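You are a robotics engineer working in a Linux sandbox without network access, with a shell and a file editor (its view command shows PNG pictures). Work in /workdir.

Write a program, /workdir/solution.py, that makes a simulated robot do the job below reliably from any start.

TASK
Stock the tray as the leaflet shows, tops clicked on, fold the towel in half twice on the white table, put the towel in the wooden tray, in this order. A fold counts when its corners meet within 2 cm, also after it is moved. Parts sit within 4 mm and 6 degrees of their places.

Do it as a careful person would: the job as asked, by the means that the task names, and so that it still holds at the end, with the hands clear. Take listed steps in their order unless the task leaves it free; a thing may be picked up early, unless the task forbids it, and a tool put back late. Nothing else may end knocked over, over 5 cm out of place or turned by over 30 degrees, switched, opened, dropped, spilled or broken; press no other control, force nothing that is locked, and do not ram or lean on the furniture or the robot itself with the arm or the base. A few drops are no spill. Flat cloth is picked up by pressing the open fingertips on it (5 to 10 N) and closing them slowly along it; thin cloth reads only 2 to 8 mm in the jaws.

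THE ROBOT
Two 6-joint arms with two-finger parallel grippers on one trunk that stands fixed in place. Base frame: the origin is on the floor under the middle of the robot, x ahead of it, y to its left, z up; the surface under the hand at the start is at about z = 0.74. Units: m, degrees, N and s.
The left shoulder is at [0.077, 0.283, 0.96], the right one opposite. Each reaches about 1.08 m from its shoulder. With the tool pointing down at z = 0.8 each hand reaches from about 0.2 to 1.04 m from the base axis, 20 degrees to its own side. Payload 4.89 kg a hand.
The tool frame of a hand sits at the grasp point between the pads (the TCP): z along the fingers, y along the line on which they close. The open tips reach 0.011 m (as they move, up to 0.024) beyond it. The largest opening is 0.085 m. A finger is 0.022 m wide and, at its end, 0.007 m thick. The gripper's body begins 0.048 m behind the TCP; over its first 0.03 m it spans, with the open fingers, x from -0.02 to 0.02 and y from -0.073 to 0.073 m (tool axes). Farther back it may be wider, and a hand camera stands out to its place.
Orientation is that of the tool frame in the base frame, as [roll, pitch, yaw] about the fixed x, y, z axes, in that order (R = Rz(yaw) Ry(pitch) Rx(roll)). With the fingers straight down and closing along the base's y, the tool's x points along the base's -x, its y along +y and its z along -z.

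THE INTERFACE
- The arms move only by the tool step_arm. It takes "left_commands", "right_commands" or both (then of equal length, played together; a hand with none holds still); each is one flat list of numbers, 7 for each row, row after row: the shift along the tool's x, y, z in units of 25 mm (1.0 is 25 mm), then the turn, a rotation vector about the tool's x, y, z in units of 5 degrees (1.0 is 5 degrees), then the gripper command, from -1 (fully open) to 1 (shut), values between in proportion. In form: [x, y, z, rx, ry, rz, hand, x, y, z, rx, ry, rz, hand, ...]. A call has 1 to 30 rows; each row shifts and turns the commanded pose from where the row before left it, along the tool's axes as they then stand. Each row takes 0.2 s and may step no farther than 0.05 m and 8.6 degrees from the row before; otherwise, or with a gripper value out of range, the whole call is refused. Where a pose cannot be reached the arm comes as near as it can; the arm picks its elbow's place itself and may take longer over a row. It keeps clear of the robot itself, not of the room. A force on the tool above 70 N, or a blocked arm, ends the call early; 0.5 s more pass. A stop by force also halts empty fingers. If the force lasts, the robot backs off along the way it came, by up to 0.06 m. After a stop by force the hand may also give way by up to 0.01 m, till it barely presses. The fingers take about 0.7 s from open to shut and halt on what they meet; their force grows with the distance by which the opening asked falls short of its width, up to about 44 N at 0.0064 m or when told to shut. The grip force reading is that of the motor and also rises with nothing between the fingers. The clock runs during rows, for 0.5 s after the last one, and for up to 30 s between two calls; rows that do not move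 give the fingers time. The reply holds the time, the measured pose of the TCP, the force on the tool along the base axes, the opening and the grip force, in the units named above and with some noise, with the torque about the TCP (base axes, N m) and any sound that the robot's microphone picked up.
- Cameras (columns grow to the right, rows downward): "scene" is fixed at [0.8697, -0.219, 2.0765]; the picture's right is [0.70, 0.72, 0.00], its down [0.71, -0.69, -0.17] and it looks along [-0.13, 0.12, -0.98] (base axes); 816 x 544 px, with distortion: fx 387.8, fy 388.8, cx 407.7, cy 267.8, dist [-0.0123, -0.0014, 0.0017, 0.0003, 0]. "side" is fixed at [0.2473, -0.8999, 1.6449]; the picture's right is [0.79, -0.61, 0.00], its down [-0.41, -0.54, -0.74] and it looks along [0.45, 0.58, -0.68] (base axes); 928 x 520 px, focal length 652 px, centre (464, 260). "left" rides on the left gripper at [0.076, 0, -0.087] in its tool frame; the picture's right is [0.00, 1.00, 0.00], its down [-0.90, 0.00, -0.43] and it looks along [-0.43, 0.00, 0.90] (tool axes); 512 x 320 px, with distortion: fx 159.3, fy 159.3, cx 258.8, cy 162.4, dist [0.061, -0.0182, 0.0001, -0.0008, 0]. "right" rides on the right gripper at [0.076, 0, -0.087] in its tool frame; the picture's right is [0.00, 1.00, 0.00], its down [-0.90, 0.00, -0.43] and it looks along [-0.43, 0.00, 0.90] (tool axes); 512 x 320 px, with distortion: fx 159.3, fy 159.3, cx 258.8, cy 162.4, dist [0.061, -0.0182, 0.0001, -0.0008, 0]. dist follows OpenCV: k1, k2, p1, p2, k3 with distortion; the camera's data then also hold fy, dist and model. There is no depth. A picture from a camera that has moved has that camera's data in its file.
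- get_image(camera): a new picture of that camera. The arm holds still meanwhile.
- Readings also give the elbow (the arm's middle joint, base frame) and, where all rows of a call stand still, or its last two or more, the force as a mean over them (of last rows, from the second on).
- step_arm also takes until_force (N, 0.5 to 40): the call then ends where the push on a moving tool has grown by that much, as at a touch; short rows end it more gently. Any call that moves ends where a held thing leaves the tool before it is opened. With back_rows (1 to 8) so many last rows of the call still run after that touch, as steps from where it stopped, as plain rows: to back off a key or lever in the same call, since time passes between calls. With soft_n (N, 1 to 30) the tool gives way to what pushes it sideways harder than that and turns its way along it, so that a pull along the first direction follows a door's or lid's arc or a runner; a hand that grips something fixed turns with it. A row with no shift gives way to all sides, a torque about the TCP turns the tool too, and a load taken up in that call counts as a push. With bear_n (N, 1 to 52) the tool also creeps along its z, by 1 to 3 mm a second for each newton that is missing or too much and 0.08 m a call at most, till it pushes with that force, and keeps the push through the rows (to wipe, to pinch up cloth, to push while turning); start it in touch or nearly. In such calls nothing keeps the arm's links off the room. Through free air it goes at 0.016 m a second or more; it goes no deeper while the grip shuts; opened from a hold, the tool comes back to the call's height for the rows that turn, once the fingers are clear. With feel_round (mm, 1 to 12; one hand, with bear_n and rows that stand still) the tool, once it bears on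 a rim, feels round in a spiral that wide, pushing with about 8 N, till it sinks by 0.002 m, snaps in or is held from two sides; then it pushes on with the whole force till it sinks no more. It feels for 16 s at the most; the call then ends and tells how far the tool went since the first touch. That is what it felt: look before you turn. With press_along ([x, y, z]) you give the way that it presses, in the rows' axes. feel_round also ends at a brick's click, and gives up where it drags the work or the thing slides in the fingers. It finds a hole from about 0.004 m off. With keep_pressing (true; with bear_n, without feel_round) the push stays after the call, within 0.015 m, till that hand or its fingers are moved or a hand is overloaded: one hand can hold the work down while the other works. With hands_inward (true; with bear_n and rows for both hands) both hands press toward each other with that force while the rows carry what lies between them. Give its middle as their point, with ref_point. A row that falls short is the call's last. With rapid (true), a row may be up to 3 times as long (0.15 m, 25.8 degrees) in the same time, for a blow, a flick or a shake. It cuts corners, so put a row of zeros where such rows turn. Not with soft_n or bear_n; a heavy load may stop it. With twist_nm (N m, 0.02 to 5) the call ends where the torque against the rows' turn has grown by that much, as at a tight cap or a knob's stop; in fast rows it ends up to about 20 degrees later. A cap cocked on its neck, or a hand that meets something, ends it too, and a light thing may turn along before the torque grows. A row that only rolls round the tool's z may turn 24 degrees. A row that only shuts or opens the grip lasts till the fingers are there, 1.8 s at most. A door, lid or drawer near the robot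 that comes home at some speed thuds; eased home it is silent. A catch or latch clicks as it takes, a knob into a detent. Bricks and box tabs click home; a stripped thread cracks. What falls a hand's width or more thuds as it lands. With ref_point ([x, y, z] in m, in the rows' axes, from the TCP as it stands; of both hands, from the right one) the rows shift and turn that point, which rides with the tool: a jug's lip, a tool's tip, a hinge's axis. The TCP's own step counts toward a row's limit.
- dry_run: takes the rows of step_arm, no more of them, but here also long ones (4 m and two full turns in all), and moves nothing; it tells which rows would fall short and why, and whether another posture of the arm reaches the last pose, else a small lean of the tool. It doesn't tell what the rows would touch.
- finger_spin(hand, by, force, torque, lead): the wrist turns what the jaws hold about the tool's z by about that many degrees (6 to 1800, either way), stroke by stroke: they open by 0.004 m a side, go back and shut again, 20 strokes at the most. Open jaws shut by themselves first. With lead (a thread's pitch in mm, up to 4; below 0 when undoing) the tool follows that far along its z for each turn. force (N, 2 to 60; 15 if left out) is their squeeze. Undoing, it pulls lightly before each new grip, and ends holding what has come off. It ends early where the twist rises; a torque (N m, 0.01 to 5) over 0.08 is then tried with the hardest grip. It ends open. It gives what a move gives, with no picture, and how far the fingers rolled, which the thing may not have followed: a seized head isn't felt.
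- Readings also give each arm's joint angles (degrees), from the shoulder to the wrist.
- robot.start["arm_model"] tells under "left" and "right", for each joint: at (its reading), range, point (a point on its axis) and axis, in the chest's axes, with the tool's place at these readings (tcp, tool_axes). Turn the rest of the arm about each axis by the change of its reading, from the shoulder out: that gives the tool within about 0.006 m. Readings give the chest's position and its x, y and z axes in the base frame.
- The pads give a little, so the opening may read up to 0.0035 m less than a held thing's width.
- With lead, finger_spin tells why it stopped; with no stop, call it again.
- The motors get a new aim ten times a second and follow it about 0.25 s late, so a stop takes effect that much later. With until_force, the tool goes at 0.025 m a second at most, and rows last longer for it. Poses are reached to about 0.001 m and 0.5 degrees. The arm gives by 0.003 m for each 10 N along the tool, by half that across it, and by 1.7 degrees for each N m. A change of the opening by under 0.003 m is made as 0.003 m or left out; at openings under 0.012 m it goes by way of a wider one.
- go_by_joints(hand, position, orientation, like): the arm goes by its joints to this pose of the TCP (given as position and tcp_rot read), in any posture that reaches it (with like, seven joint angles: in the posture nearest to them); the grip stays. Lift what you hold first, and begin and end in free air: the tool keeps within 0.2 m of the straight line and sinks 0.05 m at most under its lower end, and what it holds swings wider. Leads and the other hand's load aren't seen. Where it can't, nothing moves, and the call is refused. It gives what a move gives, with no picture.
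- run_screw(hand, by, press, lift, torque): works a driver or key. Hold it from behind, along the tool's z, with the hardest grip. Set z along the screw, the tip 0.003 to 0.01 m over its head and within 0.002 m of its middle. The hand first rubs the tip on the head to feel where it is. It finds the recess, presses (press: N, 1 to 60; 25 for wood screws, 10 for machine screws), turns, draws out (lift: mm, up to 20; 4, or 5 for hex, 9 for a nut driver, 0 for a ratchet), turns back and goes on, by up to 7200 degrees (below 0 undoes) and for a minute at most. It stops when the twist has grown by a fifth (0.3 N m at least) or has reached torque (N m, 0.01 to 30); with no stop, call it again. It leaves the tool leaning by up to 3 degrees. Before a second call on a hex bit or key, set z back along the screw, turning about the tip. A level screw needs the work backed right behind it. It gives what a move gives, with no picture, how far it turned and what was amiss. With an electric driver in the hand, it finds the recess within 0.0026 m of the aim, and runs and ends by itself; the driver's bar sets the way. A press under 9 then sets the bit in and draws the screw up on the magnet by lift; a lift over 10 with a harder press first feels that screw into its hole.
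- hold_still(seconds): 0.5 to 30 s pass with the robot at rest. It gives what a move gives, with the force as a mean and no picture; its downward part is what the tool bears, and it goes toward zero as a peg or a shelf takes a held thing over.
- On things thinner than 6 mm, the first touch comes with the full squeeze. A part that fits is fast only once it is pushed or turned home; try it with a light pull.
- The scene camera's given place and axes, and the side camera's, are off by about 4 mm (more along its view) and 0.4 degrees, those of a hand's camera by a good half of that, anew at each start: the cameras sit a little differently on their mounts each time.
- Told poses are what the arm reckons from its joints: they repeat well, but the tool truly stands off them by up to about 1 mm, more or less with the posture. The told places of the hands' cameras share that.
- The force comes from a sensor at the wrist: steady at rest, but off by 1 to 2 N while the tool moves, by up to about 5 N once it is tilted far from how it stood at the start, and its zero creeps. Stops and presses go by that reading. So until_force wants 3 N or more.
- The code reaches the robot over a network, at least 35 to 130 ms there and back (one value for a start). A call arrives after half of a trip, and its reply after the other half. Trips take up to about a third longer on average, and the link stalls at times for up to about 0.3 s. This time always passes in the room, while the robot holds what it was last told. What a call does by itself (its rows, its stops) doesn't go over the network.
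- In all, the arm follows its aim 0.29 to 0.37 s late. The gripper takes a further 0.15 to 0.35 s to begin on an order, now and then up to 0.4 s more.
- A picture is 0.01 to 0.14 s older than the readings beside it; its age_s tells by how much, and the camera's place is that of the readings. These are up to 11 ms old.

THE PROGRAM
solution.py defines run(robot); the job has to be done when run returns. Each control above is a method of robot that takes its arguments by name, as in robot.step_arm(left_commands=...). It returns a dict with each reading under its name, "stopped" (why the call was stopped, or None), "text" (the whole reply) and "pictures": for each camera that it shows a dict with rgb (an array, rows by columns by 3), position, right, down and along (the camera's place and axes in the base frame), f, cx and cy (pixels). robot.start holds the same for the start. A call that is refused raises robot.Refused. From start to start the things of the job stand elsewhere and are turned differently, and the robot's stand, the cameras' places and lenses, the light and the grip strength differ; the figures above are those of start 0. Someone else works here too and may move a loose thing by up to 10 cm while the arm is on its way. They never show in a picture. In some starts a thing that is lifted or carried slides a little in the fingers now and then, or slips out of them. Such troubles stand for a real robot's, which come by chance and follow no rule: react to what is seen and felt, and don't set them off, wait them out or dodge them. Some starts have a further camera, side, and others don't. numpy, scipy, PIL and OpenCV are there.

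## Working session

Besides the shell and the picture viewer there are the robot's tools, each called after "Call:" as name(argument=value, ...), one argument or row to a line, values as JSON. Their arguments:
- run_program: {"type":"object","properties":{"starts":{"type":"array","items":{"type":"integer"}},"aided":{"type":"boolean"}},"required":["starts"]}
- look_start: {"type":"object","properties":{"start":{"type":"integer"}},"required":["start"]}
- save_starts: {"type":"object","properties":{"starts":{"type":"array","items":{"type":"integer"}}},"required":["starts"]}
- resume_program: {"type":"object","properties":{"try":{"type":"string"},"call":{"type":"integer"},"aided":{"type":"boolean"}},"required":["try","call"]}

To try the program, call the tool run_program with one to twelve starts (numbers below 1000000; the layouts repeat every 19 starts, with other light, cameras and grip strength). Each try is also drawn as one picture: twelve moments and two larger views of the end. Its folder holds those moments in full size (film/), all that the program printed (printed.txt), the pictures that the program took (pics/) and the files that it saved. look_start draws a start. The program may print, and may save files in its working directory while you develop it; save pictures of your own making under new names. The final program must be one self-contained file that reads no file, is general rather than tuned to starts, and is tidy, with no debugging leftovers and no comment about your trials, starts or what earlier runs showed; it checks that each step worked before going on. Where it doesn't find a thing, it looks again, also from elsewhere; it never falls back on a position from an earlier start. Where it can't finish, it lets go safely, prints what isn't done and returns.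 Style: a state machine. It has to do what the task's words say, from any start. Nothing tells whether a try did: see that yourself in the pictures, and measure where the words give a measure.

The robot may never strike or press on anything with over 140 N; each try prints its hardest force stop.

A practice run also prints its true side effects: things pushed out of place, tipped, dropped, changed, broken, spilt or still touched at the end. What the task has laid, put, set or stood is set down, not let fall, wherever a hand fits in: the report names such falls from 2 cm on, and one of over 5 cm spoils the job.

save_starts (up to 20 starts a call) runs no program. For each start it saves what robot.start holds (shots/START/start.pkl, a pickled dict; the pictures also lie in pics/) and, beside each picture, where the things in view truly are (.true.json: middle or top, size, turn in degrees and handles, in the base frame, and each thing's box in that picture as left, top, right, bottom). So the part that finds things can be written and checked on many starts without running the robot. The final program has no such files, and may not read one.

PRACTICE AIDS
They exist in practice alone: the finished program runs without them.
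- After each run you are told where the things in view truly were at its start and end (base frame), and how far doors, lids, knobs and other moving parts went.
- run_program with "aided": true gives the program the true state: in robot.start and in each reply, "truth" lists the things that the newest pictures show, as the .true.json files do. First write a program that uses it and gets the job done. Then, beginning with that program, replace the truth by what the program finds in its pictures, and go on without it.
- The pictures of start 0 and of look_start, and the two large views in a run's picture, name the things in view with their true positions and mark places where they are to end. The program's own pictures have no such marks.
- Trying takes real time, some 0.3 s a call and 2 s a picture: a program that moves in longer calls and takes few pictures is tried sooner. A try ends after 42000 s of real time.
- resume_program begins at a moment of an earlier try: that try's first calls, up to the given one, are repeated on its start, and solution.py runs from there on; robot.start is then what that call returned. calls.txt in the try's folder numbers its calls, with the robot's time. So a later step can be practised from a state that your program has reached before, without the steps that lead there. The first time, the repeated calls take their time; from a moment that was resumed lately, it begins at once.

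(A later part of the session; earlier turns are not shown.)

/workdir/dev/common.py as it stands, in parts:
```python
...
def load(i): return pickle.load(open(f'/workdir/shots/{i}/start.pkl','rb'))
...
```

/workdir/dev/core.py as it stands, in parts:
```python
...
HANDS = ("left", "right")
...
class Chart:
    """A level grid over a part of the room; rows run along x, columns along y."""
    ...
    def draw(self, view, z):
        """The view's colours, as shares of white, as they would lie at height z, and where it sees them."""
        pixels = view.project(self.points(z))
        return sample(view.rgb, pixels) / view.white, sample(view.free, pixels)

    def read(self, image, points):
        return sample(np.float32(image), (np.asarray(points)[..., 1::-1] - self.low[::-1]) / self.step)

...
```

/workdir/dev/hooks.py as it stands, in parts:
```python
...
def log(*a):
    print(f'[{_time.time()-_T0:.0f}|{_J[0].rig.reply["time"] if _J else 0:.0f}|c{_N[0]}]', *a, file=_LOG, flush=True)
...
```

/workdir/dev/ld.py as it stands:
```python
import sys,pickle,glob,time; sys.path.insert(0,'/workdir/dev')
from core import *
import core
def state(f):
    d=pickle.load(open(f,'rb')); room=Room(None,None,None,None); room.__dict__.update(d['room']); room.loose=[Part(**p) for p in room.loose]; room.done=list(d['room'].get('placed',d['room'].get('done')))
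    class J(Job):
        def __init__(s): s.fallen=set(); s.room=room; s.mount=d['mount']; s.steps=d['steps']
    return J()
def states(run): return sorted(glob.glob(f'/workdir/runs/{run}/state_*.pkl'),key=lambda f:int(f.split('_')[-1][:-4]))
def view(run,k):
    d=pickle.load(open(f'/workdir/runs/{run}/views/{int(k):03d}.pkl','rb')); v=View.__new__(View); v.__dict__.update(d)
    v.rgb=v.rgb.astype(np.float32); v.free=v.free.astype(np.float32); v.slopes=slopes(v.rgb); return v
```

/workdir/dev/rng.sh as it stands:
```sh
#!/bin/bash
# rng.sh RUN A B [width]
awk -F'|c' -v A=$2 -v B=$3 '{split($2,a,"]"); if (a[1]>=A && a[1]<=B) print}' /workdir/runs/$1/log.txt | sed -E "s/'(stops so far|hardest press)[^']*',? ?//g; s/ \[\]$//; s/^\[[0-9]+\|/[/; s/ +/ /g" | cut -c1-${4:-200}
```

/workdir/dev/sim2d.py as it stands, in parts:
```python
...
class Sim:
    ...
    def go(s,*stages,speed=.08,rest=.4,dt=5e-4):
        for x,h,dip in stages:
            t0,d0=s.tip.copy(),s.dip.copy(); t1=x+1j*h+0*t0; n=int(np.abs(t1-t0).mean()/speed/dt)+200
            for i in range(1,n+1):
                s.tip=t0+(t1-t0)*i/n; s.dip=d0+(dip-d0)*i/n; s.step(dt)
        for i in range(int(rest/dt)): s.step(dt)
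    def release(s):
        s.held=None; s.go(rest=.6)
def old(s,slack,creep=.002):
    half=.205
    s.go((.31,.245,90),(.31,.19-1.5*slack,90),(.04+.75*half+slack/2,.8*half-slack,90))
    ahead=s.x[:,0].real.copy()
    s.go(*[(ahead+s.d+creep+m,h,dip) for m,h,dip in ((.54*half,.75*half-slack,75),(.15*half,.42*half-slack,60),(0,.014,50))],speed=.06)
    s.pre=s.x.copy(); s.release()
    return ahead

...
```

```bash
cd /workdir && cat > dev/sim_opt.py <<'E'
import sys; sys.path.insert(0,'/workdir/dev')
from sim2d import *
from multiprocessing import Pool
def fam(M=240):
    r=np.random.default_rng(1)
    hard=r.random(M)<.5
    return dict(d=r.uniform(.012,.036,M),k=np.where(hard,r.uniform(1.2,3.2,M),r.uniform(.8,2.5,M)),mu=r.uniform(.3,.48,M),w=np.where(hard,r.uniform(-.03,.08,M),r.uniform(.1,.7,M))),r.normal(0,.003,M)
def score(s,ahead):
    x=s.x*1000; L=x.real.max(1)-x[:,0].real; sh=x[:,-1].real-x[:,0].real
    return 'L205 %.2f L235 %.2f bad %.2f'%((L<212).mean(),(L>228).mean(),(np.abs(sh)>8).mean())
def trial(p):
    f,err=fam(); s=Sim(**f); d=s.d+err
    if len(p)==1:
        s.d=d; return p,score(s,old(s,p[0]/1000))
    s2,s3,s4,s5,s6,creep=np.array(p)/1000
    fold=.22+.03+1.2*d; R=.22-d
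    def arc(a,sl,dip): return fold-(R-sl)*np.cos(np.radians(a)),(R-sl)*np.sin(np.radians(a)),dip
    s.go((.31,.245,90),arc(100,s2,90),arc(63,s3,90))
    ahead=s.x[:,0].real.copy(); fold=ahead+.22
    s.go(arc(55,s4,80),arc(38,s5,68),arc(22,s6,58),(ahead+d+creep,.014,50),speed=.06); s.release()
    return p,score(s,ahead)
if __name__=='__main__':
    for r in Pool(2).imap(trial,eval(sys.argv[1])): print(*r,flush=True)
E
time python dev/sim_opt.py "[(0,),(10,),(15,),(20,),(30,),(30,30,20,15,10,2),(30,20,20,20,20,2),(30,15,15,15,15,2),(30,25,25,25,25,2),(40,40,15,15,15,2),(40,40,10,10,10,2),(30,20,10,10,15,2),(30,25,20,15,15,2),(30,25,15,20,20,2)]"
```

```text
(0,) L205 0.48 L235 0.00 bad 0.38
(10,) L205 0.12 L235 0.07 bad 0.16
(15,) L205 0.02 L235 0.13 bad 0.15
(20,) L205 0.01 L235 0.18 bad 0.19
(30,) L205 0.00 L235 0.21 bad 0.21
(30, 30, 20, 15, 10, 2) L205 0.31 L235 0.00 bad 0.30
(30, 20, 20, 20, 20, 2) L205 0.15 L235 0.00 bad 0.15
(30, 15, 15, 15, 15, 2) L205 0.23 L235 0.00 bad 0.23
(30, 25, 25, 25, 25, 2) L205 0.06 L235 0.01 bad 0.07
(40, 40, 15, 15, 15, 2) L205 0.22 L235 0.00 bad 0.21
(40, 40, 10, 10, 10, 2) L205 0.46 L235 0.00 bad 0.38
(30, 20, 10, 10, 15, 2) L205 0.47 L235 0.00 bad 0.40
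(30, 25, 20, 15, 15, 2) L205 0.22 L235 0.00 bad 0.22
(30, 25, 15, 20, 20, 2) L205 0.19 L235 0.00 bad 0.18
real	1m9.358s
user	2m5.795s
sys	0m11.223s
```

```bash
cd /workdir && time python dev/sim_opt.py "[(30,30,30,30,30,2),(30,30,30,30,25,2),(30,30,30,30,20,2),(30,30,30,25,25,2),(30,30,30,28,28,2),(30,30,25,25,30,2),(30,30,25,25,35,2),(30,30,20,20,35,2),(30,30,20,30,35,2),(30,30,15,35,35,2),(30,30,35,35,35,2),(30,30,30,30,30,-2),(30,30,30,30,30,6),(30,30,30,30,30,10),(30,30,25,25,30,6),(20,20,25,25,30,2),(40,40,25,25,30,2),(30,15,25,25,30,2)]"
```

```text
(30, 30, 30, 30, 30, 2) L205 0.02 L235 0.10 bad 0.11
(30, 30, 30, 30, 25, 2) L205 0.02 L235 0.11 bad 0.13
(30, 30, 30, 30, 20, 2) L205 0.02 L235 0.10 bad 0.12
(30, 30, 30, 25, 25, 2) L205 0.03 L235 0.03 bad 0.06
(30, 30, 30, 28, 28, 2) L205 0.02 L235 0.06 bad 0.08
(30, 30, 25, 25, 30, 2) L205 0.06 L235 0.01 bad 0.07
(30, 30, 25, 25, 35, 2) L205 0.06 L235 0.01 bad 0.07
(30, 30, 20, 20, 35, 2) L205 0.15 L235 0.00 bad 0.15
(30, 30, 20, 30, 35, 2) L205 0.10 L235 0.00 bad 0.10
(30, 30, 15, 35, 35, 2) L205 0.17 L235 0.00 bad 0.17
(30, 30, 35, 35, 35, 2) L205 0.00 L235 0.18 bad 0.18
(30, 30, 30, 30, 30, -2) L205 0.09 L235 0.10 bad 0.15
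(30, 30, 30, 30, 30, 6) L205 0.03 L235 0.10 bad 0.17
(30, 30, 30, 30, 30, 10) L205 0.03 L235 0.11 bad 0.25
(30, 30, 25, 25, 30, 6) L205 0.07 L235 0.01 bad 0.09
(20, 20, 25, 25, 30, 2) L205 0.06 L235 0.01 bad 0.07
(40, 40, 25, 25, 30, 2) L205 0.07 L235 0.01 bad 0.08
(30, 15, 25, 25, 30, 2) L205 0.09 L235 0.01 bad 0.10
real	1m30.946s
user	2m35.152s
sys	0m21.671s
```

```bash
cd /workdir && cat > dev/sim_fit.py <<'E'
import sys; sys.path.insert(0,'/workdir/dev')
from sim2d import *
from multiprocessing import Pool
r=np.random.default_rng(1); M=260
F=dict(k=r.uniform(.8,6,M),mu=r.uniform(.3,.45,M),w=r.uniform(-.05,.35,M))
def out(s):
    x=s.x*1000; L=x.real.max(1)-x[:,0].real; return np.where(L<212,-1,np.where(L>228,1,0))
def trial(p):
    d=p[0]/1000; p=p[1:]; s=Sim(d=d,**F)
    if len(p)==1: old(s,p[0]/1000); return out(s)
    s2,s3,s4,s5,s6,creep=np.array(p)/1000
    fold=.22+.03+1.2*d; R=.22-d
    def arc(a,sl,dip): return fold-(R-sl)*np.cos(np.radians(a)),(R-sl)*np.sin(np.radians(a)),dip
    s.go((.31,.245,90),arc(100,s2,90),arc(63,s3,90))
    ahead=s.x[:,0].real.copy(); fold=ahead+.22
    s.go(arc(55,s4,80),arc(38,s5,68),arc(22,s6,58),(ahead+d+creep,.014,50),speed=.06); s.release()
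    return out(s)
if __name__=='__main__':
    P=Pool(2); a,b,c,e=P.map(trial,[(35,0),(25,0),(27,35),(27,10)])
    ok=(a==-1)&(b==0); print(ok.sum(),(ok&(c==1)).sum(),(ok&(c==1)&(e==0)).sum())
    T=[(d,s,s,s,s,.8*s,2) for s in (0,5,10,15,20,25,30,35) for d in (15,33)]
    for t,o in zip(T,P.imap(trial,T)): print(t,'all %.2f %.2f'%((o[ok]==-1).mean(),(o[ok]==1).mean()),'crease %.2f %.2f'%((o[ok&(c==1)]==-1).mean(),(o[ok&(c==1)]==1).mean()))
E
time python dev/sim_fit.py
```

```text
121 43 43
(15, 0, 0, 0, 0, 0.0, 2) all 1.00 0.00 crease 1.00 0.00
(33, 0, 0, 0, 0, 0.0, 2) all 1.00 0.00 crease 1.00 0.00
(15, 5, 5, 5, 5, 4.0, 2) all 1.00 0.00 crease 1.00 0.00
(33, 5, 5, 5, 5, 4.0, 2) all 1.00 0.00 crease 1.00 0.00
(15, 10, 10, 10, 10, 8.0, 2) all 0.50 0.00 crease 0.14 0.00
(33, 10, 10, 10, 10, 8.0, 2) all 0.14 0.00 crease 0.00 0.00
(15, 15, 15, 15, 15, 12.0, 2) all 0.01 0.00 crease 0.00 0.00
(33, 15, 15, 15, 15, 12.0, 2) all 0.00 0.00 crease 0.00 0.00
(15, 20, 20, 20, 20, 16.0, 2) all 0.00 0.00 crease 0.00 0.00
(33, 20, 20, 20, 20, 16.0, 2) all 0.00 0.00 crease 0.00 0.00
(15, 25, 25, 25, 25, 20.0, 2) all 0.00 0.00 crease 0.00 0.00
(33, 25, 25, 25, 25, 20.0, 2) all 0.00 0.00 crease 0.00 0.00
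(15, 30, 30, 30, 30, 24.0, 2) all 0.00 0.00 crease 0.00 0.00
(33, 30, 30, 30, 30, 24.0, 2) all 0.00 0.02 crease 0.00 0.07
(15, 35, 35, 35, 35, 28.0, 2) all 0.00 0.43 crease 0.00 0.98
(33, 35, 35, 35, 35, 28.0, 2) all 0.00 0.42 crease 0.00 1.00
real	1m48.478s
user	3m7.816s
sys	0m23.585s
```

```bash
cd /workdir && dev/rng.sh 029_start69 418 436 190; echo; dev/rng.sh 029_start79 422 440 190; echo; dev/rng.sh 029_start75 570 577 190
```

```text
[798|c418] step_arm 5 {'bear_n': 4} L [520.0, 42.4, 766.0] F[0.2, 0.3, 3.7] w0.0 R [520.5, -117.9, 766.2] F[-0.4, 0.5, 4.2] w0.0 
[800|c419] step_arm 6 {'bear_n': 4} L [468.4, 46.7, 765.9] F[1.3, 0.0, 4.8] w0.0 R [469.2, -112.7, 766.2] F[1.3, 0.3, 3.2] w0.0 
[802|c420] step_arm 6 L [487.9, 137.3, 938.5] F[0.1, 0.3, 0.3] w0.0 R [488.1, -202.3, 937.8] F[-0.8, 0.3, -0.9] w0.0 
[804|c421] view 113 left
[804|c422] view 114 right
[804|c422] flattened 135 [413, 80, 744] near [413, 78, 744] c0 err [-4, 217, 3]
[804|c422] flattened 225 [415, -146, 744] near [413, -146, 744] c0 err [-2, -9, 3]
[804|c423] dry_run every row is in reach
[804|c424] step_arm 15 L [421.0, 60.9, 775.5] F[-1.3, 0.5, 1.2] w85.2 R [419.7, -111.8, 775.2] F[0.2, -0.7, -0.7] w85.2 
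[808|c425] step_arm 4 L [447.7, 60.3, 742.1] F[-1.0, 0.3, 0.8] w85.2 R [447.7, -111.8, 742.6] F[-0.2, -0.5, -0.9] w85.2 
[809|c426] step_arm 4 {'until_force': 4} L [455.3, 59.8, 742.0] F[-1.5, 0.2, 0.9] w85.2 R [455.0, -110.4, 742.5] F[-0.6, -0.3, -0.9] w85.2 
[811|c427] step_arm 8 L [465.6, 60.1, 786.6] F[-1.5, 0.4, 0.8] w85.2 R [465.5, -111.7, 786.9] F[-0.5, -0.2, -1.1] w85.2 
[813|c428] step_arm 9 L [424.1, 63.8, 770.3] F[-0.7, 0.1, 3.3] w2.3 R [424.5, -114.6, 769.2] F[0.4, -0.5, 0.4] w2.9 
[815|c428] scoop True [2.3, 2.9]
[815|c429] view 115 scene
[815|c429] TRUE [[-6,-101,25],[274,-104,5],[272,-115,2],[-10,-108,26]] L:c0[-188, 0, 34] R:c0[19, -1, -24]
[815|c429] STATE lay_out
[815|c430] step_arm 15 L [436.5, 62.8, 1096.3] F[-0.1, 0.5, -0.1] w2.3 R [434.4, -116.8, 1096.4] F[0.3, 0.8, -2.2] w2.9 
[819|c431] step_arm 7 {'until_force': 3} L [437.1, 65.8, 1096.6] F[0.1, -1.7, 0.2] w2.3 R [435.1, -120.7, 1096.1] F[0.9, 2.2, -1.7] w2.9 
[820|c432] step_arm 1 L [437.4, 64.7, 1096.2] F[-0.1, 0.2, -0.1] w2.3 R [434.7, -119.0, 1096.0] F[0.1, 0.2, -1.1] w2.9 
[821|c432] stretch 171
[821|c433] step_arm 5 L [399.8, 64.5, 1097.3] F[0.1, 0.3, 0.2] w2.3 R [400.1, -118.8, 1098.2] F[0.6, 0.4, -1.1] w2.9 
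[823|c434] step_arm 30 L [675.0, 62.9, 792.9] F[-0.3, 0.1, 0.2] w2.3 R [674.6, -121.0, 790.8] F[-0.3, 0.2, -1.0] w2.9 
[830|c435] step_arm 4 L [719.2, 63.1, 777.1] F[-0.3, 0.0, -0.1] w2.3 R [719.9, -121.4, 777.2] F[-1.5, 0.9, 4.5] w2.9 
[831|c436] view 116 scene
[831|c436] TRUE [[286,-107,30],[18,-120,1],[25,-136,2],[284,-115,35]] L:c0[-193, 2, 35] R:c0[19, -1, -23]
[831|c436] STATE fold_over

[819|c422] step_arm 5 {'bear_n': 4} L [519.0, 49.5, 766.3] F[-0.4, -0.8, 4.0] w0.0 R [521.4, -115.0, 766.0] F[-0.5, 0.2, 3.8] w0.0 
[820|c423] step_arm 6 {'bear_n': 4} L [468.3, 49.2, 766.3] F[0.9, 0.0, 3.3] w0.0 R [468.5, -114.5, 766.0] F[1.1, 0.3, 5.1] w0.0 
[822|c424] step_arm 6 L [487.8, 137.3, 938.7] F[-0.3, 0.0, 1.1] w0.0 R [488.3, -203.4, 938.9] F[-0.7, 0.3, -0.2] w0.0 
[824|c425] view 115 left
[824|c426] view 116 right
[824|c426] flattened 135 [415, 81, 744] near [415, 79, 744] c0 err [-1, 6, 9]
[824|c426] flattened 225 [414, -147, 744] near [412, -147, 744] c0 err [-2, -222, 9]
[824|c427] dry_run every row is in reach
[824|c428] step_arm 15 L [420.6, 46.4, 775.5] F[-1.2, -3.0, -3.0] w85.3 R [420.9, -126.3, 774.9] F[-0.9, -1.7, 1.4] w85.3 
[828|c429] step_arm 4 L [447.6, 45.6, 742.6] F[-1.5, -2.6, -2.0] w85.3 R [448.1, -127.1, 742.3] F[-1.6, -1.6, 0.7] w85.3 
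[830|c430] step_arm 4 {'until_force': 4} L [455.0, 46.5, 742.4] F[-0.9, -3.5, -2.8] w85.3 R [454.4, -126.0, 742.5] F[-1.1, -1.3, 1.0] w85.3 
[831|c431] step_arm 8 L [464.9, 45.7, 786.0] F[-1.6, -3.8, -2.8] w85.3 R [465.2, -127.1, 787.0] F[-1.3, -1.5, 0.6] w85.3 
[834|c432] step_arm 9 L [424.5, 50.1, 770.0] F[-1.0, -3.2, -1.9] w2.7 R [423.6, -130.4, 769.2] F[-1.0, -1.6, 0.9] w2.3 
[836|c432] scoop True [2.7, 2.3]
[836|c433] view 117 scene
[836|c433] TRUE [[-9,101,31],[273,110,3],[273,117,1],[-9,103,29]] L:c0[17, 1, -30] R:c0[-192, -2, 26]
[836|c433] STATE lay_out
[836|c434] step_arm 15 L [434.0, 50.7, 1096.2] F[0.3, -0.6, -0.2] w2.7 R [435.8, -131.5, 1097.2] F[-0.1, 0.4, 0.3] w2.3 
[840|c435] step_arm 7 {'until_force': 3} L [433.7, 54.6, 1097.0] F[-0.2, -2.8, 0.1] w2.7 R [435.6, -135.6, 1097.7] F[-0.1, 2.5, 0.2] w2.3 
[841|c436] step_arm 1 L [433.9, 53.0, 1096.5] F[-0.5, -0.5, 0.0] w2.7 R [435.9, -133.4, 1097.1] F[-0.4, 0.3, 0.3] w2.3 
[842|c436] stretch 173
[842|c437] step_arm 5 L [400.0, 52.9, 1097.1] F[0.3, -1.1, 0.4] w2.7 R [399.3, -133.9, 1096.9] F[0.3, 0.4, 0.3] w2.3 
[844|c438] step_arm 30 L [675.1, 52.1, 793.0] F[-0.3, -0.3, -0.4] w2.7 R [674.0, -130.9, 791.7] F[-0.5, 0.2, 0.6] w2.3 
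[850|c439] step_arm 4 L [719.2, 52.5, 777.7] F[-0.7, -0.9, 2.3] w2.7 R [718.1, -131.5, 776.1] F[-0.1, -0.1, 0.5] w2.3 
[852|c440] view 118 scene
[852|c440] TRUE [[286,103,38],[30,133,1],[31,138,2],[285,106,37]] L:c0[17, 1, -30] R:c0[-195, -2, 26]
[852|c440] STATE fold_over

[1070|c570] view 168 scene
[1070|c570] TRUE [[124,156,33],[177,-62,12],[-4,-143,19],[-2,126,20]] L:c3[14, 1, -16] R:c2[31, 2, -21]
[1070|c570] STATE lay_out
[1070|c571] step_arm 21 L [535.4, 80.8, 1244.0] F[-0.1, -0.3, -0.3] w2.0 R [537.3, -145.4, 1243.2] F[0.4, -2.1, -0.9] w1.7 
[1075|c572] step_arm 11 {'until_force': 3} L [535.3, 86.7, 1244.8] F[-0.4, -0.6, -0.2] w2.0 R [538.1, -152.3, 1243.6] F[0.0, -0.4, -0.1] w1.7 
[1076|c573] step_arm 1 L [535.3, 84.8, 1244.4] F[0.5, 0.2, 0.6] w2.0 R [537.7, -150.8, 1243.6] F[0.3, -1.7, -0.1] w1.7 
[1077|c573] stretch 223
[1077|c574] step_arm 5 L [500.4, 85.6, 1244.1] F[0.8, -0.1, -0.2] w2.0 R [500.5, -149.9, 1243.5] F[0.4, -1.9, -0.1] w1.7 
[1079|c575] step_arm 30 L [653.8, 85.7, 866.1] F[0.3, 0.4, 0.4] w2.0 R [656.6, -150.3, 866.9] F[-0.6, -1.4, 0.0] w1.7 
[1085|c576] step_arm 13 L [817.5, 86.8, 774.5] F[0.4, 0.4, 0.4] w2.0 R [820.7, -149.7, 776.9] F[-0.2, -1.1, 0.4] w1.7 
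[1089|c577] view 169 scene
[1089|c577] TRUE [[-8,146,-139],[-8,-136,-127],[289,-146,21],[283,131,22]] L:c3[14, 1, -16] R:c2[32, -3, -17]
[1089|c577] STATE fold_over
```

```bash
cd /workdir && dev/rng.sh 029_start74 382 396 170; echo; dev/rng.sh 029_start74 738 750 170; echo; dev/rng.sh 029_start77 688 701 170
```

```text
[730|c382] step_arm 8 {'until_force': 3} L [424.3, 188.5, 765.3] F[-1.5, -0.3, 0.7] w0.0 R [412.6, -43.3, 765.3] F[0.8, 0.4, 0.3] w0.0 
[732|c383] step_arm 5 {'bear_n': 4} L [424.3, 188.5, 765.0] F[-1.2, 0.6, 6.5] w0.0 R [412.8, -43.3, 765.0] F[0.2, 0.6, 3.6] w0.0 
[734|c384] step_arm 2 {'bear_n': 4} L [419.8, 182.8, 765.3] F[-1.0, 1.3, 1.3] w0.0 R [419.0, -47.5, 764.9] F[-1.3, 1.2, 5.7] w0.0 
[735|c385] step_arm 6 L [440.2, 236.2, 940.0] F[-1.3, 0.3, -1.2] w0.0 R [441.0, -104.7, 937.8] F[0.3, 0.1, -0.2] w0.0 
[736|c386] view 98 left
[736|c387] view 99 right
[736|c387] flattened 135 [364, 213, 741] near [366, 214, 741] c0 err [-4, 0, 12]
[736|c387] flattened 225 [363, -78, 741] near [363, -80, 741] c1 err [-2, -1, -5]
[736|c388] dry_run left hand would fall short: row 4 (row 4: the arm would meet the robot's body; short by 0.015 m and 5.0 degrees; no clear posture reaches the last pos
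[736|c389] dry_run left hand would fall short: row 4 (row 4: the arm would meet the robot's body; short by 0.026 m and 0.0 degrees; no clear posture reaches the last pos
[736|c390] dry_run every row is in reach
[736|c391] step_arm 14 L [369.4, 175.3, 776.0] F[-0.6, -0.6, -0.3] w85.1 R [368.9, -40.8, 775.6] F[-0.3, 0.9, 0.2] w85.1 
[740|c392] step_arm 4 L [396.9, 175.2, 742.1] F[-1.0, 0.5, -1.5] w85.1 R [396.8, -40.9, 743.0] F[-0.6, 1.0, 0.2] w85.1 
[742|c393] step_arm 4 {'until_force': 4} L [403.4, 174.9, 743.1] F[-1.0, 0.2, -0.6] w85.1 R [403.5, -41.2, 743.3] F[-0.6, 0.7, 0.0] w85.1 
[743|c394] step_arm 8 L [414.9, 175.4, 786.4] F[-1.1, -0.2, -1.3] w85.1 R [414.4, -40.8, 786.5] F[-0.6, 1.0, 0.4] w85.1 
[746|c395] step_arm 9 L [372.6, 175.2, 770.2] F[-0.1, 0.2, -0.2] w2.0 R [372.7, -41.1, 769.3] F[0.1, 1.2, 0.4] w0.4 
[748|c395] scoop True [2.0, 0.4]
[748|c396] view 100 scene
[748|c396] TRUE [[-15,138,28],[31,-126,27],[121,-164,26],[172,66,4]] L:c0[30, -4, -26] R:c1[18, -31, 4]
[748|c396] STATE lay_out

[1408|c738] step_arm 2 {'bear_n': 4} L [420.8, 181.8, 765.3] F[-0.7, 0.3, 3.2] w0.0 R [419.7, -47.4, 765.2] F[-0.1, 0.9, 2.5] w0.0 
[1409|c739] step_arm 6 L [440.7, 236.3, 938.7] F[-2.5, -0.3, -0.7] w0.0 R [441.1, -104.2, 938.5] F[0.5, 0.5, 0.3] w0.0 
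[1411|c740] view 214 left
[1411|c741] view 215 right
[1411|c741] flattened 135 [366, 211, 741] near [366, 213, 741] c2 err [-3, -1, 11]
[1411|c741] flattened 225 [365, -80, 741] near [366, -81, 741] c3 err [-3, -3, -8]
[1411|c742] dry_run left hand would fall short: row 4 (row 4: the arm would meet the robot's body; short by 0.015 m and 5.0 degrees; no clear posture reaches the last pos
[1411|c743] dry_run left hand would fall short: row 4 (row 4: the arm would meet the robot's body; short by 0.026 m and 0.0 degrees; no clear posture reaches the last pos
[1411|c744] dry_run every row is in reach
[1411|c745] step_arm 14 L [369.2, 174.6, 776.1] F[-1.2, 0.4, -0.9] w84.7 R [369.6, -43.1, 775.6] F[-0.4, 1.6, 0.7] w85.1 
[1415|c746] step_arm 4 L [396.3, 173.5, 742.0] F[-2.5, 0.0, -0.9] w84.7 R [396.7, -43.3, 742.2] F[-0.5, 1.6, 0.2] w85.1 
[1417|c747] step_arm 4 {'until_force': 4} L [404.0, 174.5, 742.7] F[-1.5, -1.0, -1.3] w84.7 R [404.1, -42.5, 742.5] F[-0.9, 1.5, 0.5] w85.1 
[1418|c748] step_arm 8 L [414.7, 173.5, 786.9] F[-1.7, -0.1, -1.0] w84.7 R [414.6, -42.9, 786.9] F[-1.0, 1.4, 0.3] w85.1 
[1421|c749] step_arm 9 L [371.9, 174.1, 770.0] F[-1.7, -0.6, -0.9] w2.0 R [372.0, -42.9, 770.0] F[-0.3, 1.3, 0.5] w2.0 
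[1423|c749] scoop True [2.0, 2.0]
[1423|c750] view 216 scene
[1423|c750] TRUE [[114,-156,29],[175,60,19],[-8,139,16],[16,-130,8]] L:c2[32, -6, -12] R:c3[20, -7, 10]
[1423|c750] STATE lay_out

[1377|c688] step_arm 5 L [566.6, 227.5, 777.3] F[-0.2, -0.1, -0.1] w0.0 R [574.9, -6.2, 777.3] F[0.6, 0.0, 1.2] w0.0 
[1379|c689] step_arm 8 {'until_force': 3} L [566.0, 228.0, 765.9] F[0.5, 0.3, 0.7] w0.0 R [575.2, -7.1, 765.8] F[0.9, 0.9, 1.5] w0.0 
[1381|c690] step_arm 5 {'bear_n': 4} L [566.1, 228.1, 765.6] F[0.0, 0.2, 4.5] w0.0 R [575.2, -7.0, 765.6] F[0.8, 0.8, 3.6] w0.0 
[1382|c691] step_arm 2 {'bear_n': 4} L [571.4, 235.0, 765.8] F[-0.3, -1.4, 6.0] w0.0 R [570.7, 0.3, 765.8] F[1.4, 0.7, 2.7] w0.0 
[1383|c692] step_arm 6 L [591.5, 287.4, 938.2] F[-0.2, 0.0, 0.1] w0.0 R [591.9, -51.2, 939.7] F[-0.1, 1.0, -0.5] w0.0 
[1385|c693] view 215 left
[1385|c694] view 216 right
[1385|c694] flattened 135 [516, 265, 741] near [516, 268, 741] c3 err [-3, 2, 13]
[1385|c694] flattened 225 [517, -30, 741] near [515, -30, 741] c2 err [-3, 2, 12]
[1385|c695] dry_run every row is in reach
[1385|c696] step_arm 15 L [520.3, 230.7, 775.9] F[1.1, 0.7, 0.4] w85.2 R [520.8, 4.9, 775.5] F[-1.0, 0.4, -0.2] w85.2 
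[1389|c697] step_arm 4 L [547.4, 231.1, 742.1] F[0.5, 1.0, 0.3] w85.2 R [547.4, 4.8, 742.4] F[-0.7, 0.2, 0.1] w85.2 
[1391|c698] step_arm 4 {'until_force': 4} L [555.4, 230.4, 741.9] F[0.1, 0.7, 0.1] w85.2 R [554.7, 4.5, 742.3] F[-0.5, 0.8, -0.1] w85.2 
[1392|c699] step_arm 8 L [565.4, 230.8, 786.4] F[0.6, 0.9, 0.7] w85.2 R [566.2, 4.9, 786.5] F[-1.3, 0.6, -0.5] w85.2 
[1394|c700] step_arm 9 L [524.7, 235.2, 769.8] F[0.9, 0.8, 0.3] w0.8 R [524.4, 1.8, 769.7] F[-0.4, 0.7, -0.2] w2.0 
[1397|c700] scoop True [0.8, 2.0]
[1397|c701] view 217 scene
[1397|c701] TRUE [[129,157,43],[161,-66,22],[-9,-143,28],[2,103,14]] L:c3[-8, -1, -2] R:c2[26, 0, -30]
[1397|c701] STATE lay_out
```

```bash
cd /workdir && for r in 026 027 028 029; do for f in 0 1 2; do echo -n "$r f$f: "; python dev/t_sc.py $r $f 2>/dev/null | awk '{n++; w=$7; if (w+0<1.2) m++} END {print n, "weak/miss", m+0}'; done; done; python dev/t_sc.py 028 0 | awk '$7+0<1.2'; python dev/t_sc.py 028 1 | awk '$7+0<1.2';python dev/t_sc.py 028 2 | awk '$7+0<1.2'; diff dev/src_old12/g_clothworker.py dev/src/g_clothworker.py; grep -n OVERHANG dev/src_old1[012]/i_towel.py | grep =.*#
```

```text
026 f0: 52 weak/miss 7
026 f1: 22 weak/miss 0
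026 f2: 16 weak/miss 0
027 f0: 188 weak/miss 14
027 f1: 12 weak/miss 0
027 f2: 12 weak/miss 0
028 f0: 76 weak/miss 7
028 f1: 26 weak/miss 0
028 f2: 24 weak/miss 0
029 f0: 72 weak/miss 3
029 f1: 28 weak/miss 0
029 f2: 20 weak/miss 0
1 27 L 3 [-15, -12] 0.0 after [22, -8, 32] 62 821 -10 29
1 29 L 3 [-13, -14] 0.0 after [-15, 25, -12] 62 802 -11 29
1 33 R 1 [-21, 1] 0.0 after [-21, 29, 6] 66 782 -11 29
1 34 R 1 [-24, -1] 0.0 after [-25, 34, 0] 57 552 -11 30
1 36 L 1 [-21, -1] 0.0 after [48, -30, 2] 65 419 -11 30
1 36 R 1 [-16, -1] 0.0 after [-16, 33, 5] 57 532 -11 30
1 55 R 1 [-14, 2] 0.0 after [47, -6, 4] 57 572 -11 30
172c172
<         self.both(stage(face, 0.007), stage(*SCOOPED), pace=0.15)
---
>         self.both(stage(face, -0.02), stage(face - 0.007, -0.008), stage(face, 0.007), stage(*SCOOPED), pace=0.15)
dev/src_old11/i_towel.py:7:OVERHANG = (0.02, 0.022, 0.022)     # how far a flat corner is slid over the table's edge, by the number of folds
dev/src_old12/i_towel.py:8:OVERHANG = (0.02, 0.022, 0.022)     # how far a flat corner is slid over the table's edge, by the number of folds
```

```bash
cd /workdir && for a in "69 436" "79 440" "75 577"; do set -- $a; awk "/c$2\] STATE fold_over/{f=1} f{print} /TROUBLE/{if(f)exit}" runs/029_start$1/log.txt | cut -c1-170; echo; done
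```

```text
[3090|831|c436] STATE fold_over []
[3091|831|c437]     view 117 left
[3091|831|c437]   flattened 45.0 [745, 94, 744] near [750, 85, 744] c0 err [24, 233, -26]
[3091|831|c437]   beyond [31, 16]
[3092|831|c438]     view 118 right
[3092|831|c438]   flattened -45.0 [750, -124, 744] near [751, -143, 744] c0 err [29, 15, -26]
[3092|831|c438]   beyond [30, -35]
[3115|831|c439]     step_arm 14  L [574.9, 65.7, 868.2] F[0.2, 0.2, 0.0] w2.3 R [571.4, -116.5, 868.3] F[0.5, 0.9, -1.3] w2.9 
[3116|835|c440]     view 119 left
[3118|835|c441]     view 120 right
[3118|835|c441]   stacked 135 [432, 49, 744] [51, 57] flaw 229.2 c1 err [-30, 205, 3] curl 0
[3118|835|c441]   stacked 225 [459, -165, 744] [48, 15] flaw 16.6 c1 err [-3, -9, 3] curl 0
[3118|835|c441] TROUBLE in fold_over the towel's near edge does not lie as it should

[3418|852|c440] STATE fold_over []
[3419|852|c441]     view 119 left
[3419|852|c441]   flattened 45.0 [762, 94, 744] near [750, 74, 744] c3 err [43, 21, -33]
[3419|852|c441]   beyond [37, 34]
[3421|852|c442]     view 120 right
[3421|852|c442]   flattened -45.0 [738, -163, 744] near [749, -153, 744] c0 err [18, -233, -34]
[3421|852|c442]   beyond [26, -19]
[3454|852|c443]     step_arm 14  L [580.9, 62.0, 863.3] F[0.0, -1.3, 0.6] w2.7 R [566.7, -124.2, 874.8] F[0.4, 0.5, 0.4] w2.3 
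[3455|856|c444]     view 121 left
[3457|856|c445]     view 122 right
[3457|856|c445]   stacked 135 [459, 102, 744] [16, 46] flaw 10.8 c1 err [-6, 2, 3] curl 0
[3457|856|c445]   stacked 225 [431, -116, 744] [53, 54] flaw 157.0 c1 err [-34, -216, 3] curl 0
[3457|856|c445] TROUBLE in fold_over the towel's near edge does not lie as it should

[4607|1089|c577] STATE fold_over []
[4608|1089|c578]     view 170 left
[4608|1089|c578]   flattened 45.0 [835, 105, 741] near [848, 108, 741] c3 err [17, 7, -21]
[4608|1089|c578]   beyond [17, 30]
[4609|1089|c579]     view 171 right
[4609|1089|c579]   flattened -45.0 [840, -168, 741] near [852, -171, 741] c2 err [16, 11, -20]
[4609|1089|c579]   beyond [18, -32]
[4650|1089|c580]     step_arm 29  L [744.3, 84.7, 899.2] F[0.5, -0.4, -0.1] w2.0 R [745.4, -151.8, 897.2] F[0.3, -1.5, 0.0] w1.7 
[4651|1096|c581]     view 172 left
[4652|1096|c582]     view 173 right
[4652|1096|c582]   corner 135 [595, 123, 741] (0.0075, 0.0305) flaw 0 c0 err [2, -1, 0] curl 8
[4652|1096|c582]   corner 225 [595, -123, 741] (0.0305, 0.039) flaw 52 c1 err [-3, 38, -4] curl 0
[4652|1096|c582] TROUBLE in fold_over the towel's near edge does not lie as it should
```

```bash
cd /workdir && python - <<'E'
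import pickle,numpy as np,cv2
ims=[]
for r,ks in (('029_start69',(117,118,119,120)),('029_start79',(119,120,121,122))):
    row=[pickle.load(open(f'runs/{r}/views/{k:03d}.pkl','rb'))['rgb'] for k in ks]
    ims+= [np.hstack(row[:2]),np.hstack(row[2:])]
cv2.imwrite('view/out.png',cv2.resize(np.vstack(ims)[...,::-1],None,fx=1.2,fy=1.2))
E
```

```text
(no output)
```

View /workdir/view/out.png

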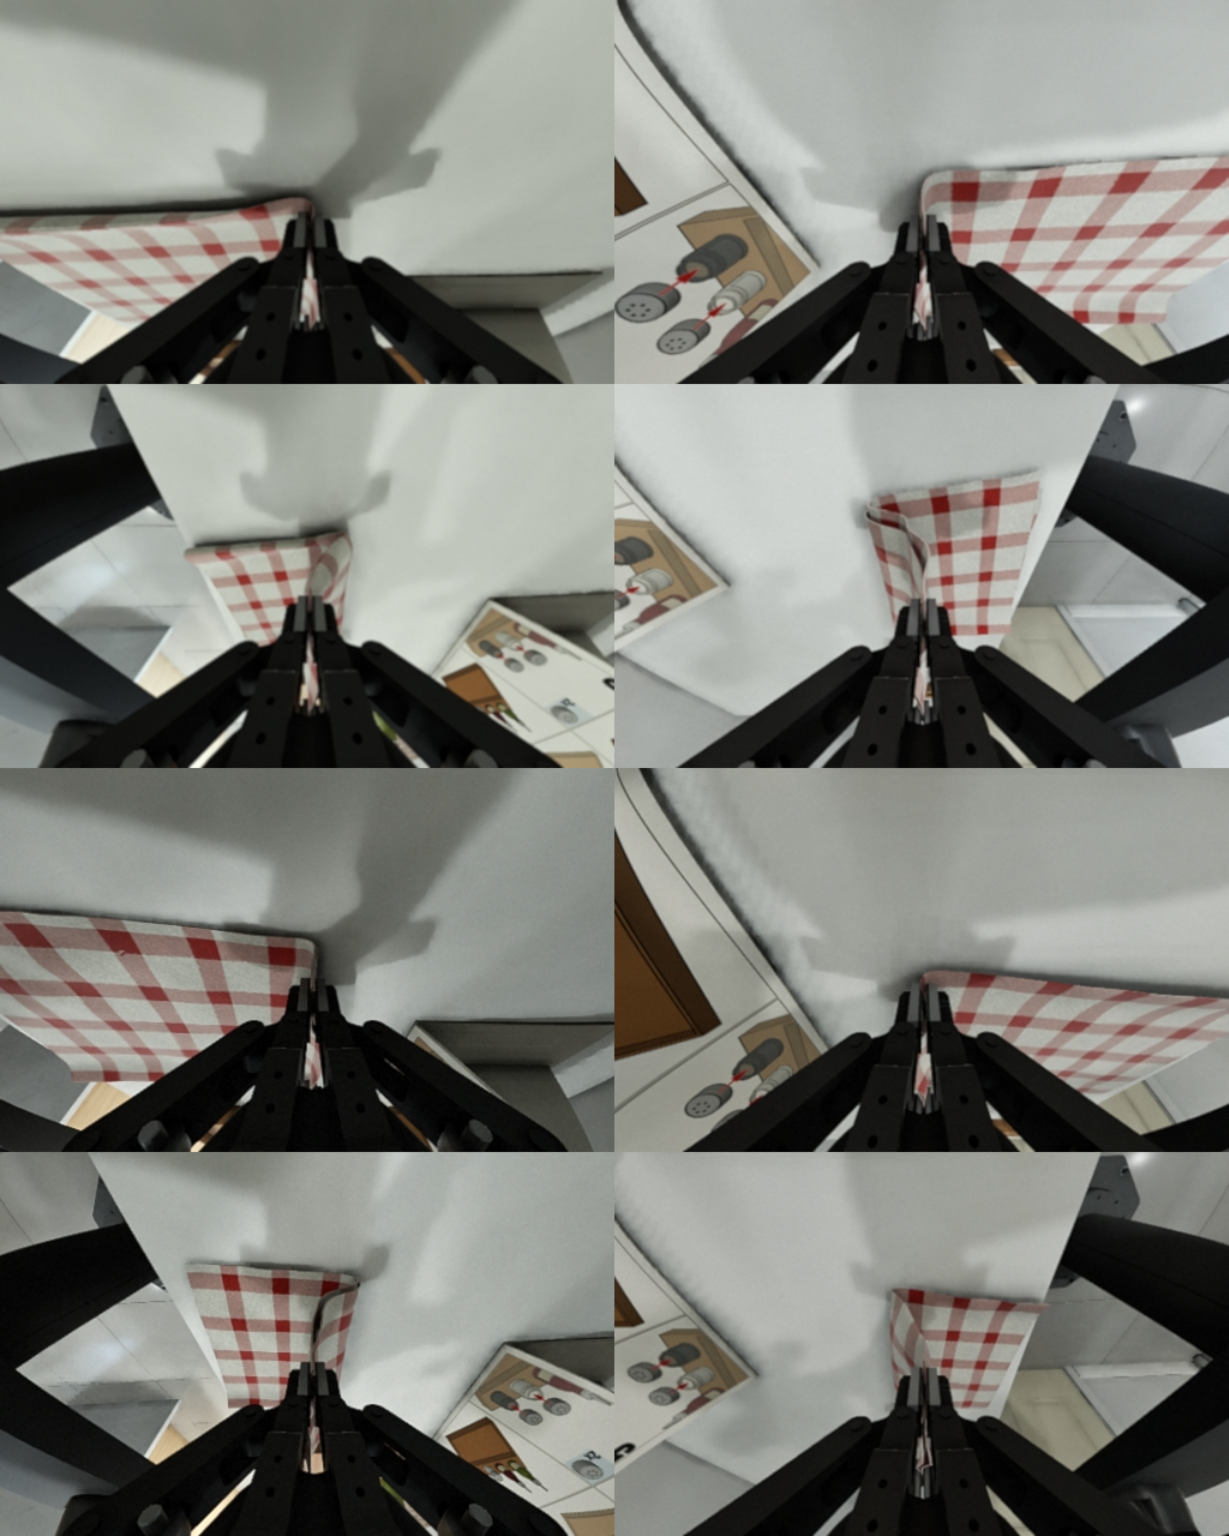

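```bash
cd /workdir && python - <<'E'
import sys; sys.path.insert(0,'dev')
from ld import *
ims=[]
for r,ks,p in (('029_start69',(119,120),(.5,-.04,.744)),('029_start79',(121,122),(.5,-.03,.744))):
    row=[]
    for k in ks:
        v=view(r,k); p=np.array(p); ch=Chart(p-[.13,.19,0],p+[.17,.19,0],.0006); c,s=ch.draw(v,.744); row.append(np.uint8(np.clip(c[::-1,::-1]*200,0,255)))
    ims.append(np.hstack(row))
cv2.imwrite('view/out.png',np.vstack(ims)[...,::-1])
E
```

```text
(no output)
```

View /workdir/view/out.png

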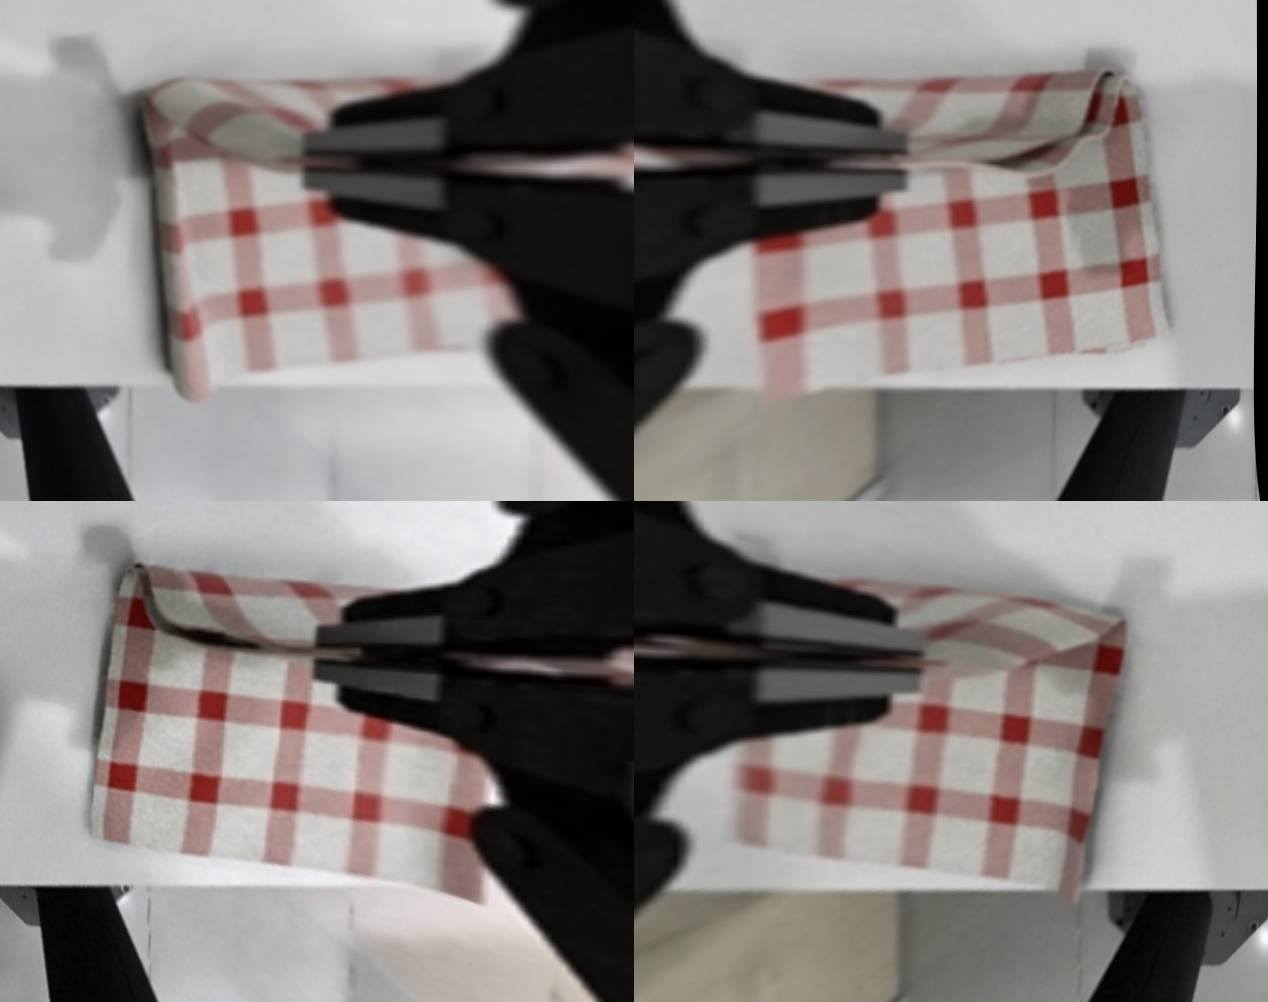

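```bash
cd /workdir && cat > dev/t_gap.py <<'E'
import sys,re,os; sys.path.insert(0,'/workdir/dev')
from ld import *
for d in sorted(glob.glob('/workdir/runs/*_start*')):
    run=os.path.basename(d)
    if run[:3] not in sys.argv[1:]: continue
    L=open(d+'/log.txt').read(); line=''
    for m in re.finditer(r"(?:TRUE (\[\[\S+\]\])[^\n]*\n)?\[\d+\|\d+\|c(\d+)\] STATE (check_fold|check_tray)",L):
        b=L[m.end():].split('STATE')[0]
        if m.group(3)=='check_tray':
            T=re.findall(r'TRUE (\[\[\S+)',b)
            if T:
                c=np.array(eval(T[-1])); print(line,'| tray true %.0f'%max(np.linalg.norm(c[i]-c[j]) for i in range(4) for j in range(i)),'REJ' if 'TROUBLE' in b else '')
            continue
        st=pickle.load(open(f'{d}/state_{m.group(2)}.pkl','rb')); f=st['rest']['folds']
        U=[np.array(eval(p)) for p in re.findall(r"uppermost \d+ (\[.*?\])",b)]
        if len(U)<2 or not m.group(1): continue
        E=[np.round(u[:2]-st['cs']['under'][h]['point'][:2]*1000).astype(int).tolist() for u,h in zip(U,HANDS)]
        c=np.array(eval(m.group(1))); pairs=[(0,3),(1,2)] if not f else [(i,j) for i in range(4) for j in range(i)]
        s=f'{E} true %.0f'%max(np.linalg.norm(c[i]-c[j]) for i,j in pairs)
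        line=f'{run} {m.group(2)} f1 '+s if not f else line+f" | f2 open {st['rest'].get('open_side','left')[0]} "+s
        if f and 'TROUBLE' in b: print(line,'REJ')
E
python dev/t_gap.py 026 027 028 029
```

```text
028_start62 421 f1 [[4, -1], [2, -2]] true 10 | f2 open l [[-1, -1], [2, -3]] true 12 REJ
029_start68 577 f1 [[2, 0], [3, -2]] true 5 | f2 open l [[2, 3], [-3, 3]] true 6 | tray true 7 
029_start71 446 f1 [[1, 3], [1, -3]] true 5 | f2 open l [[4, 2], [1, 4]] true 8 | tray true 11 
029_start72 544 f1 [[8, 4], [2, -3]] true 10 | f2 open l [[6, 8], [-5, 4]] true 11 | tray true 15 
029_start74 483 f1 [[2, 3], [-3, -3]] true 7 | f2 open r [[4, 3], [1, -4]] true 10 | tray true 10 
029_start77 786 f1 [[1, 4], [8, -6]] true 10 | f2 open l [[5, 0], [0, 0]] true 13 | tray true 10 
029_start79 593 f1 [[6, 2], [7, -4]] true 12 | f2 open l [[3, 5], [9, 10]] true 10 REJ
029_start81 414 f1 [[4, 5], [5, -5]] true 5 | f2 open l [[5, 3], [3, 3]] true 7 | tray true 8 
029_start83 482 f1 [[3, 1], [2, -2]] true 5 | f2 open l [[6, -5], [-3, 5]] true 16 | tray true 13 
029_start84 521 f1 [[4, 0], [4, -4]] true 10 | f2 open l [[1, -1], [5, -3]] true 17 | tray true 12 
```

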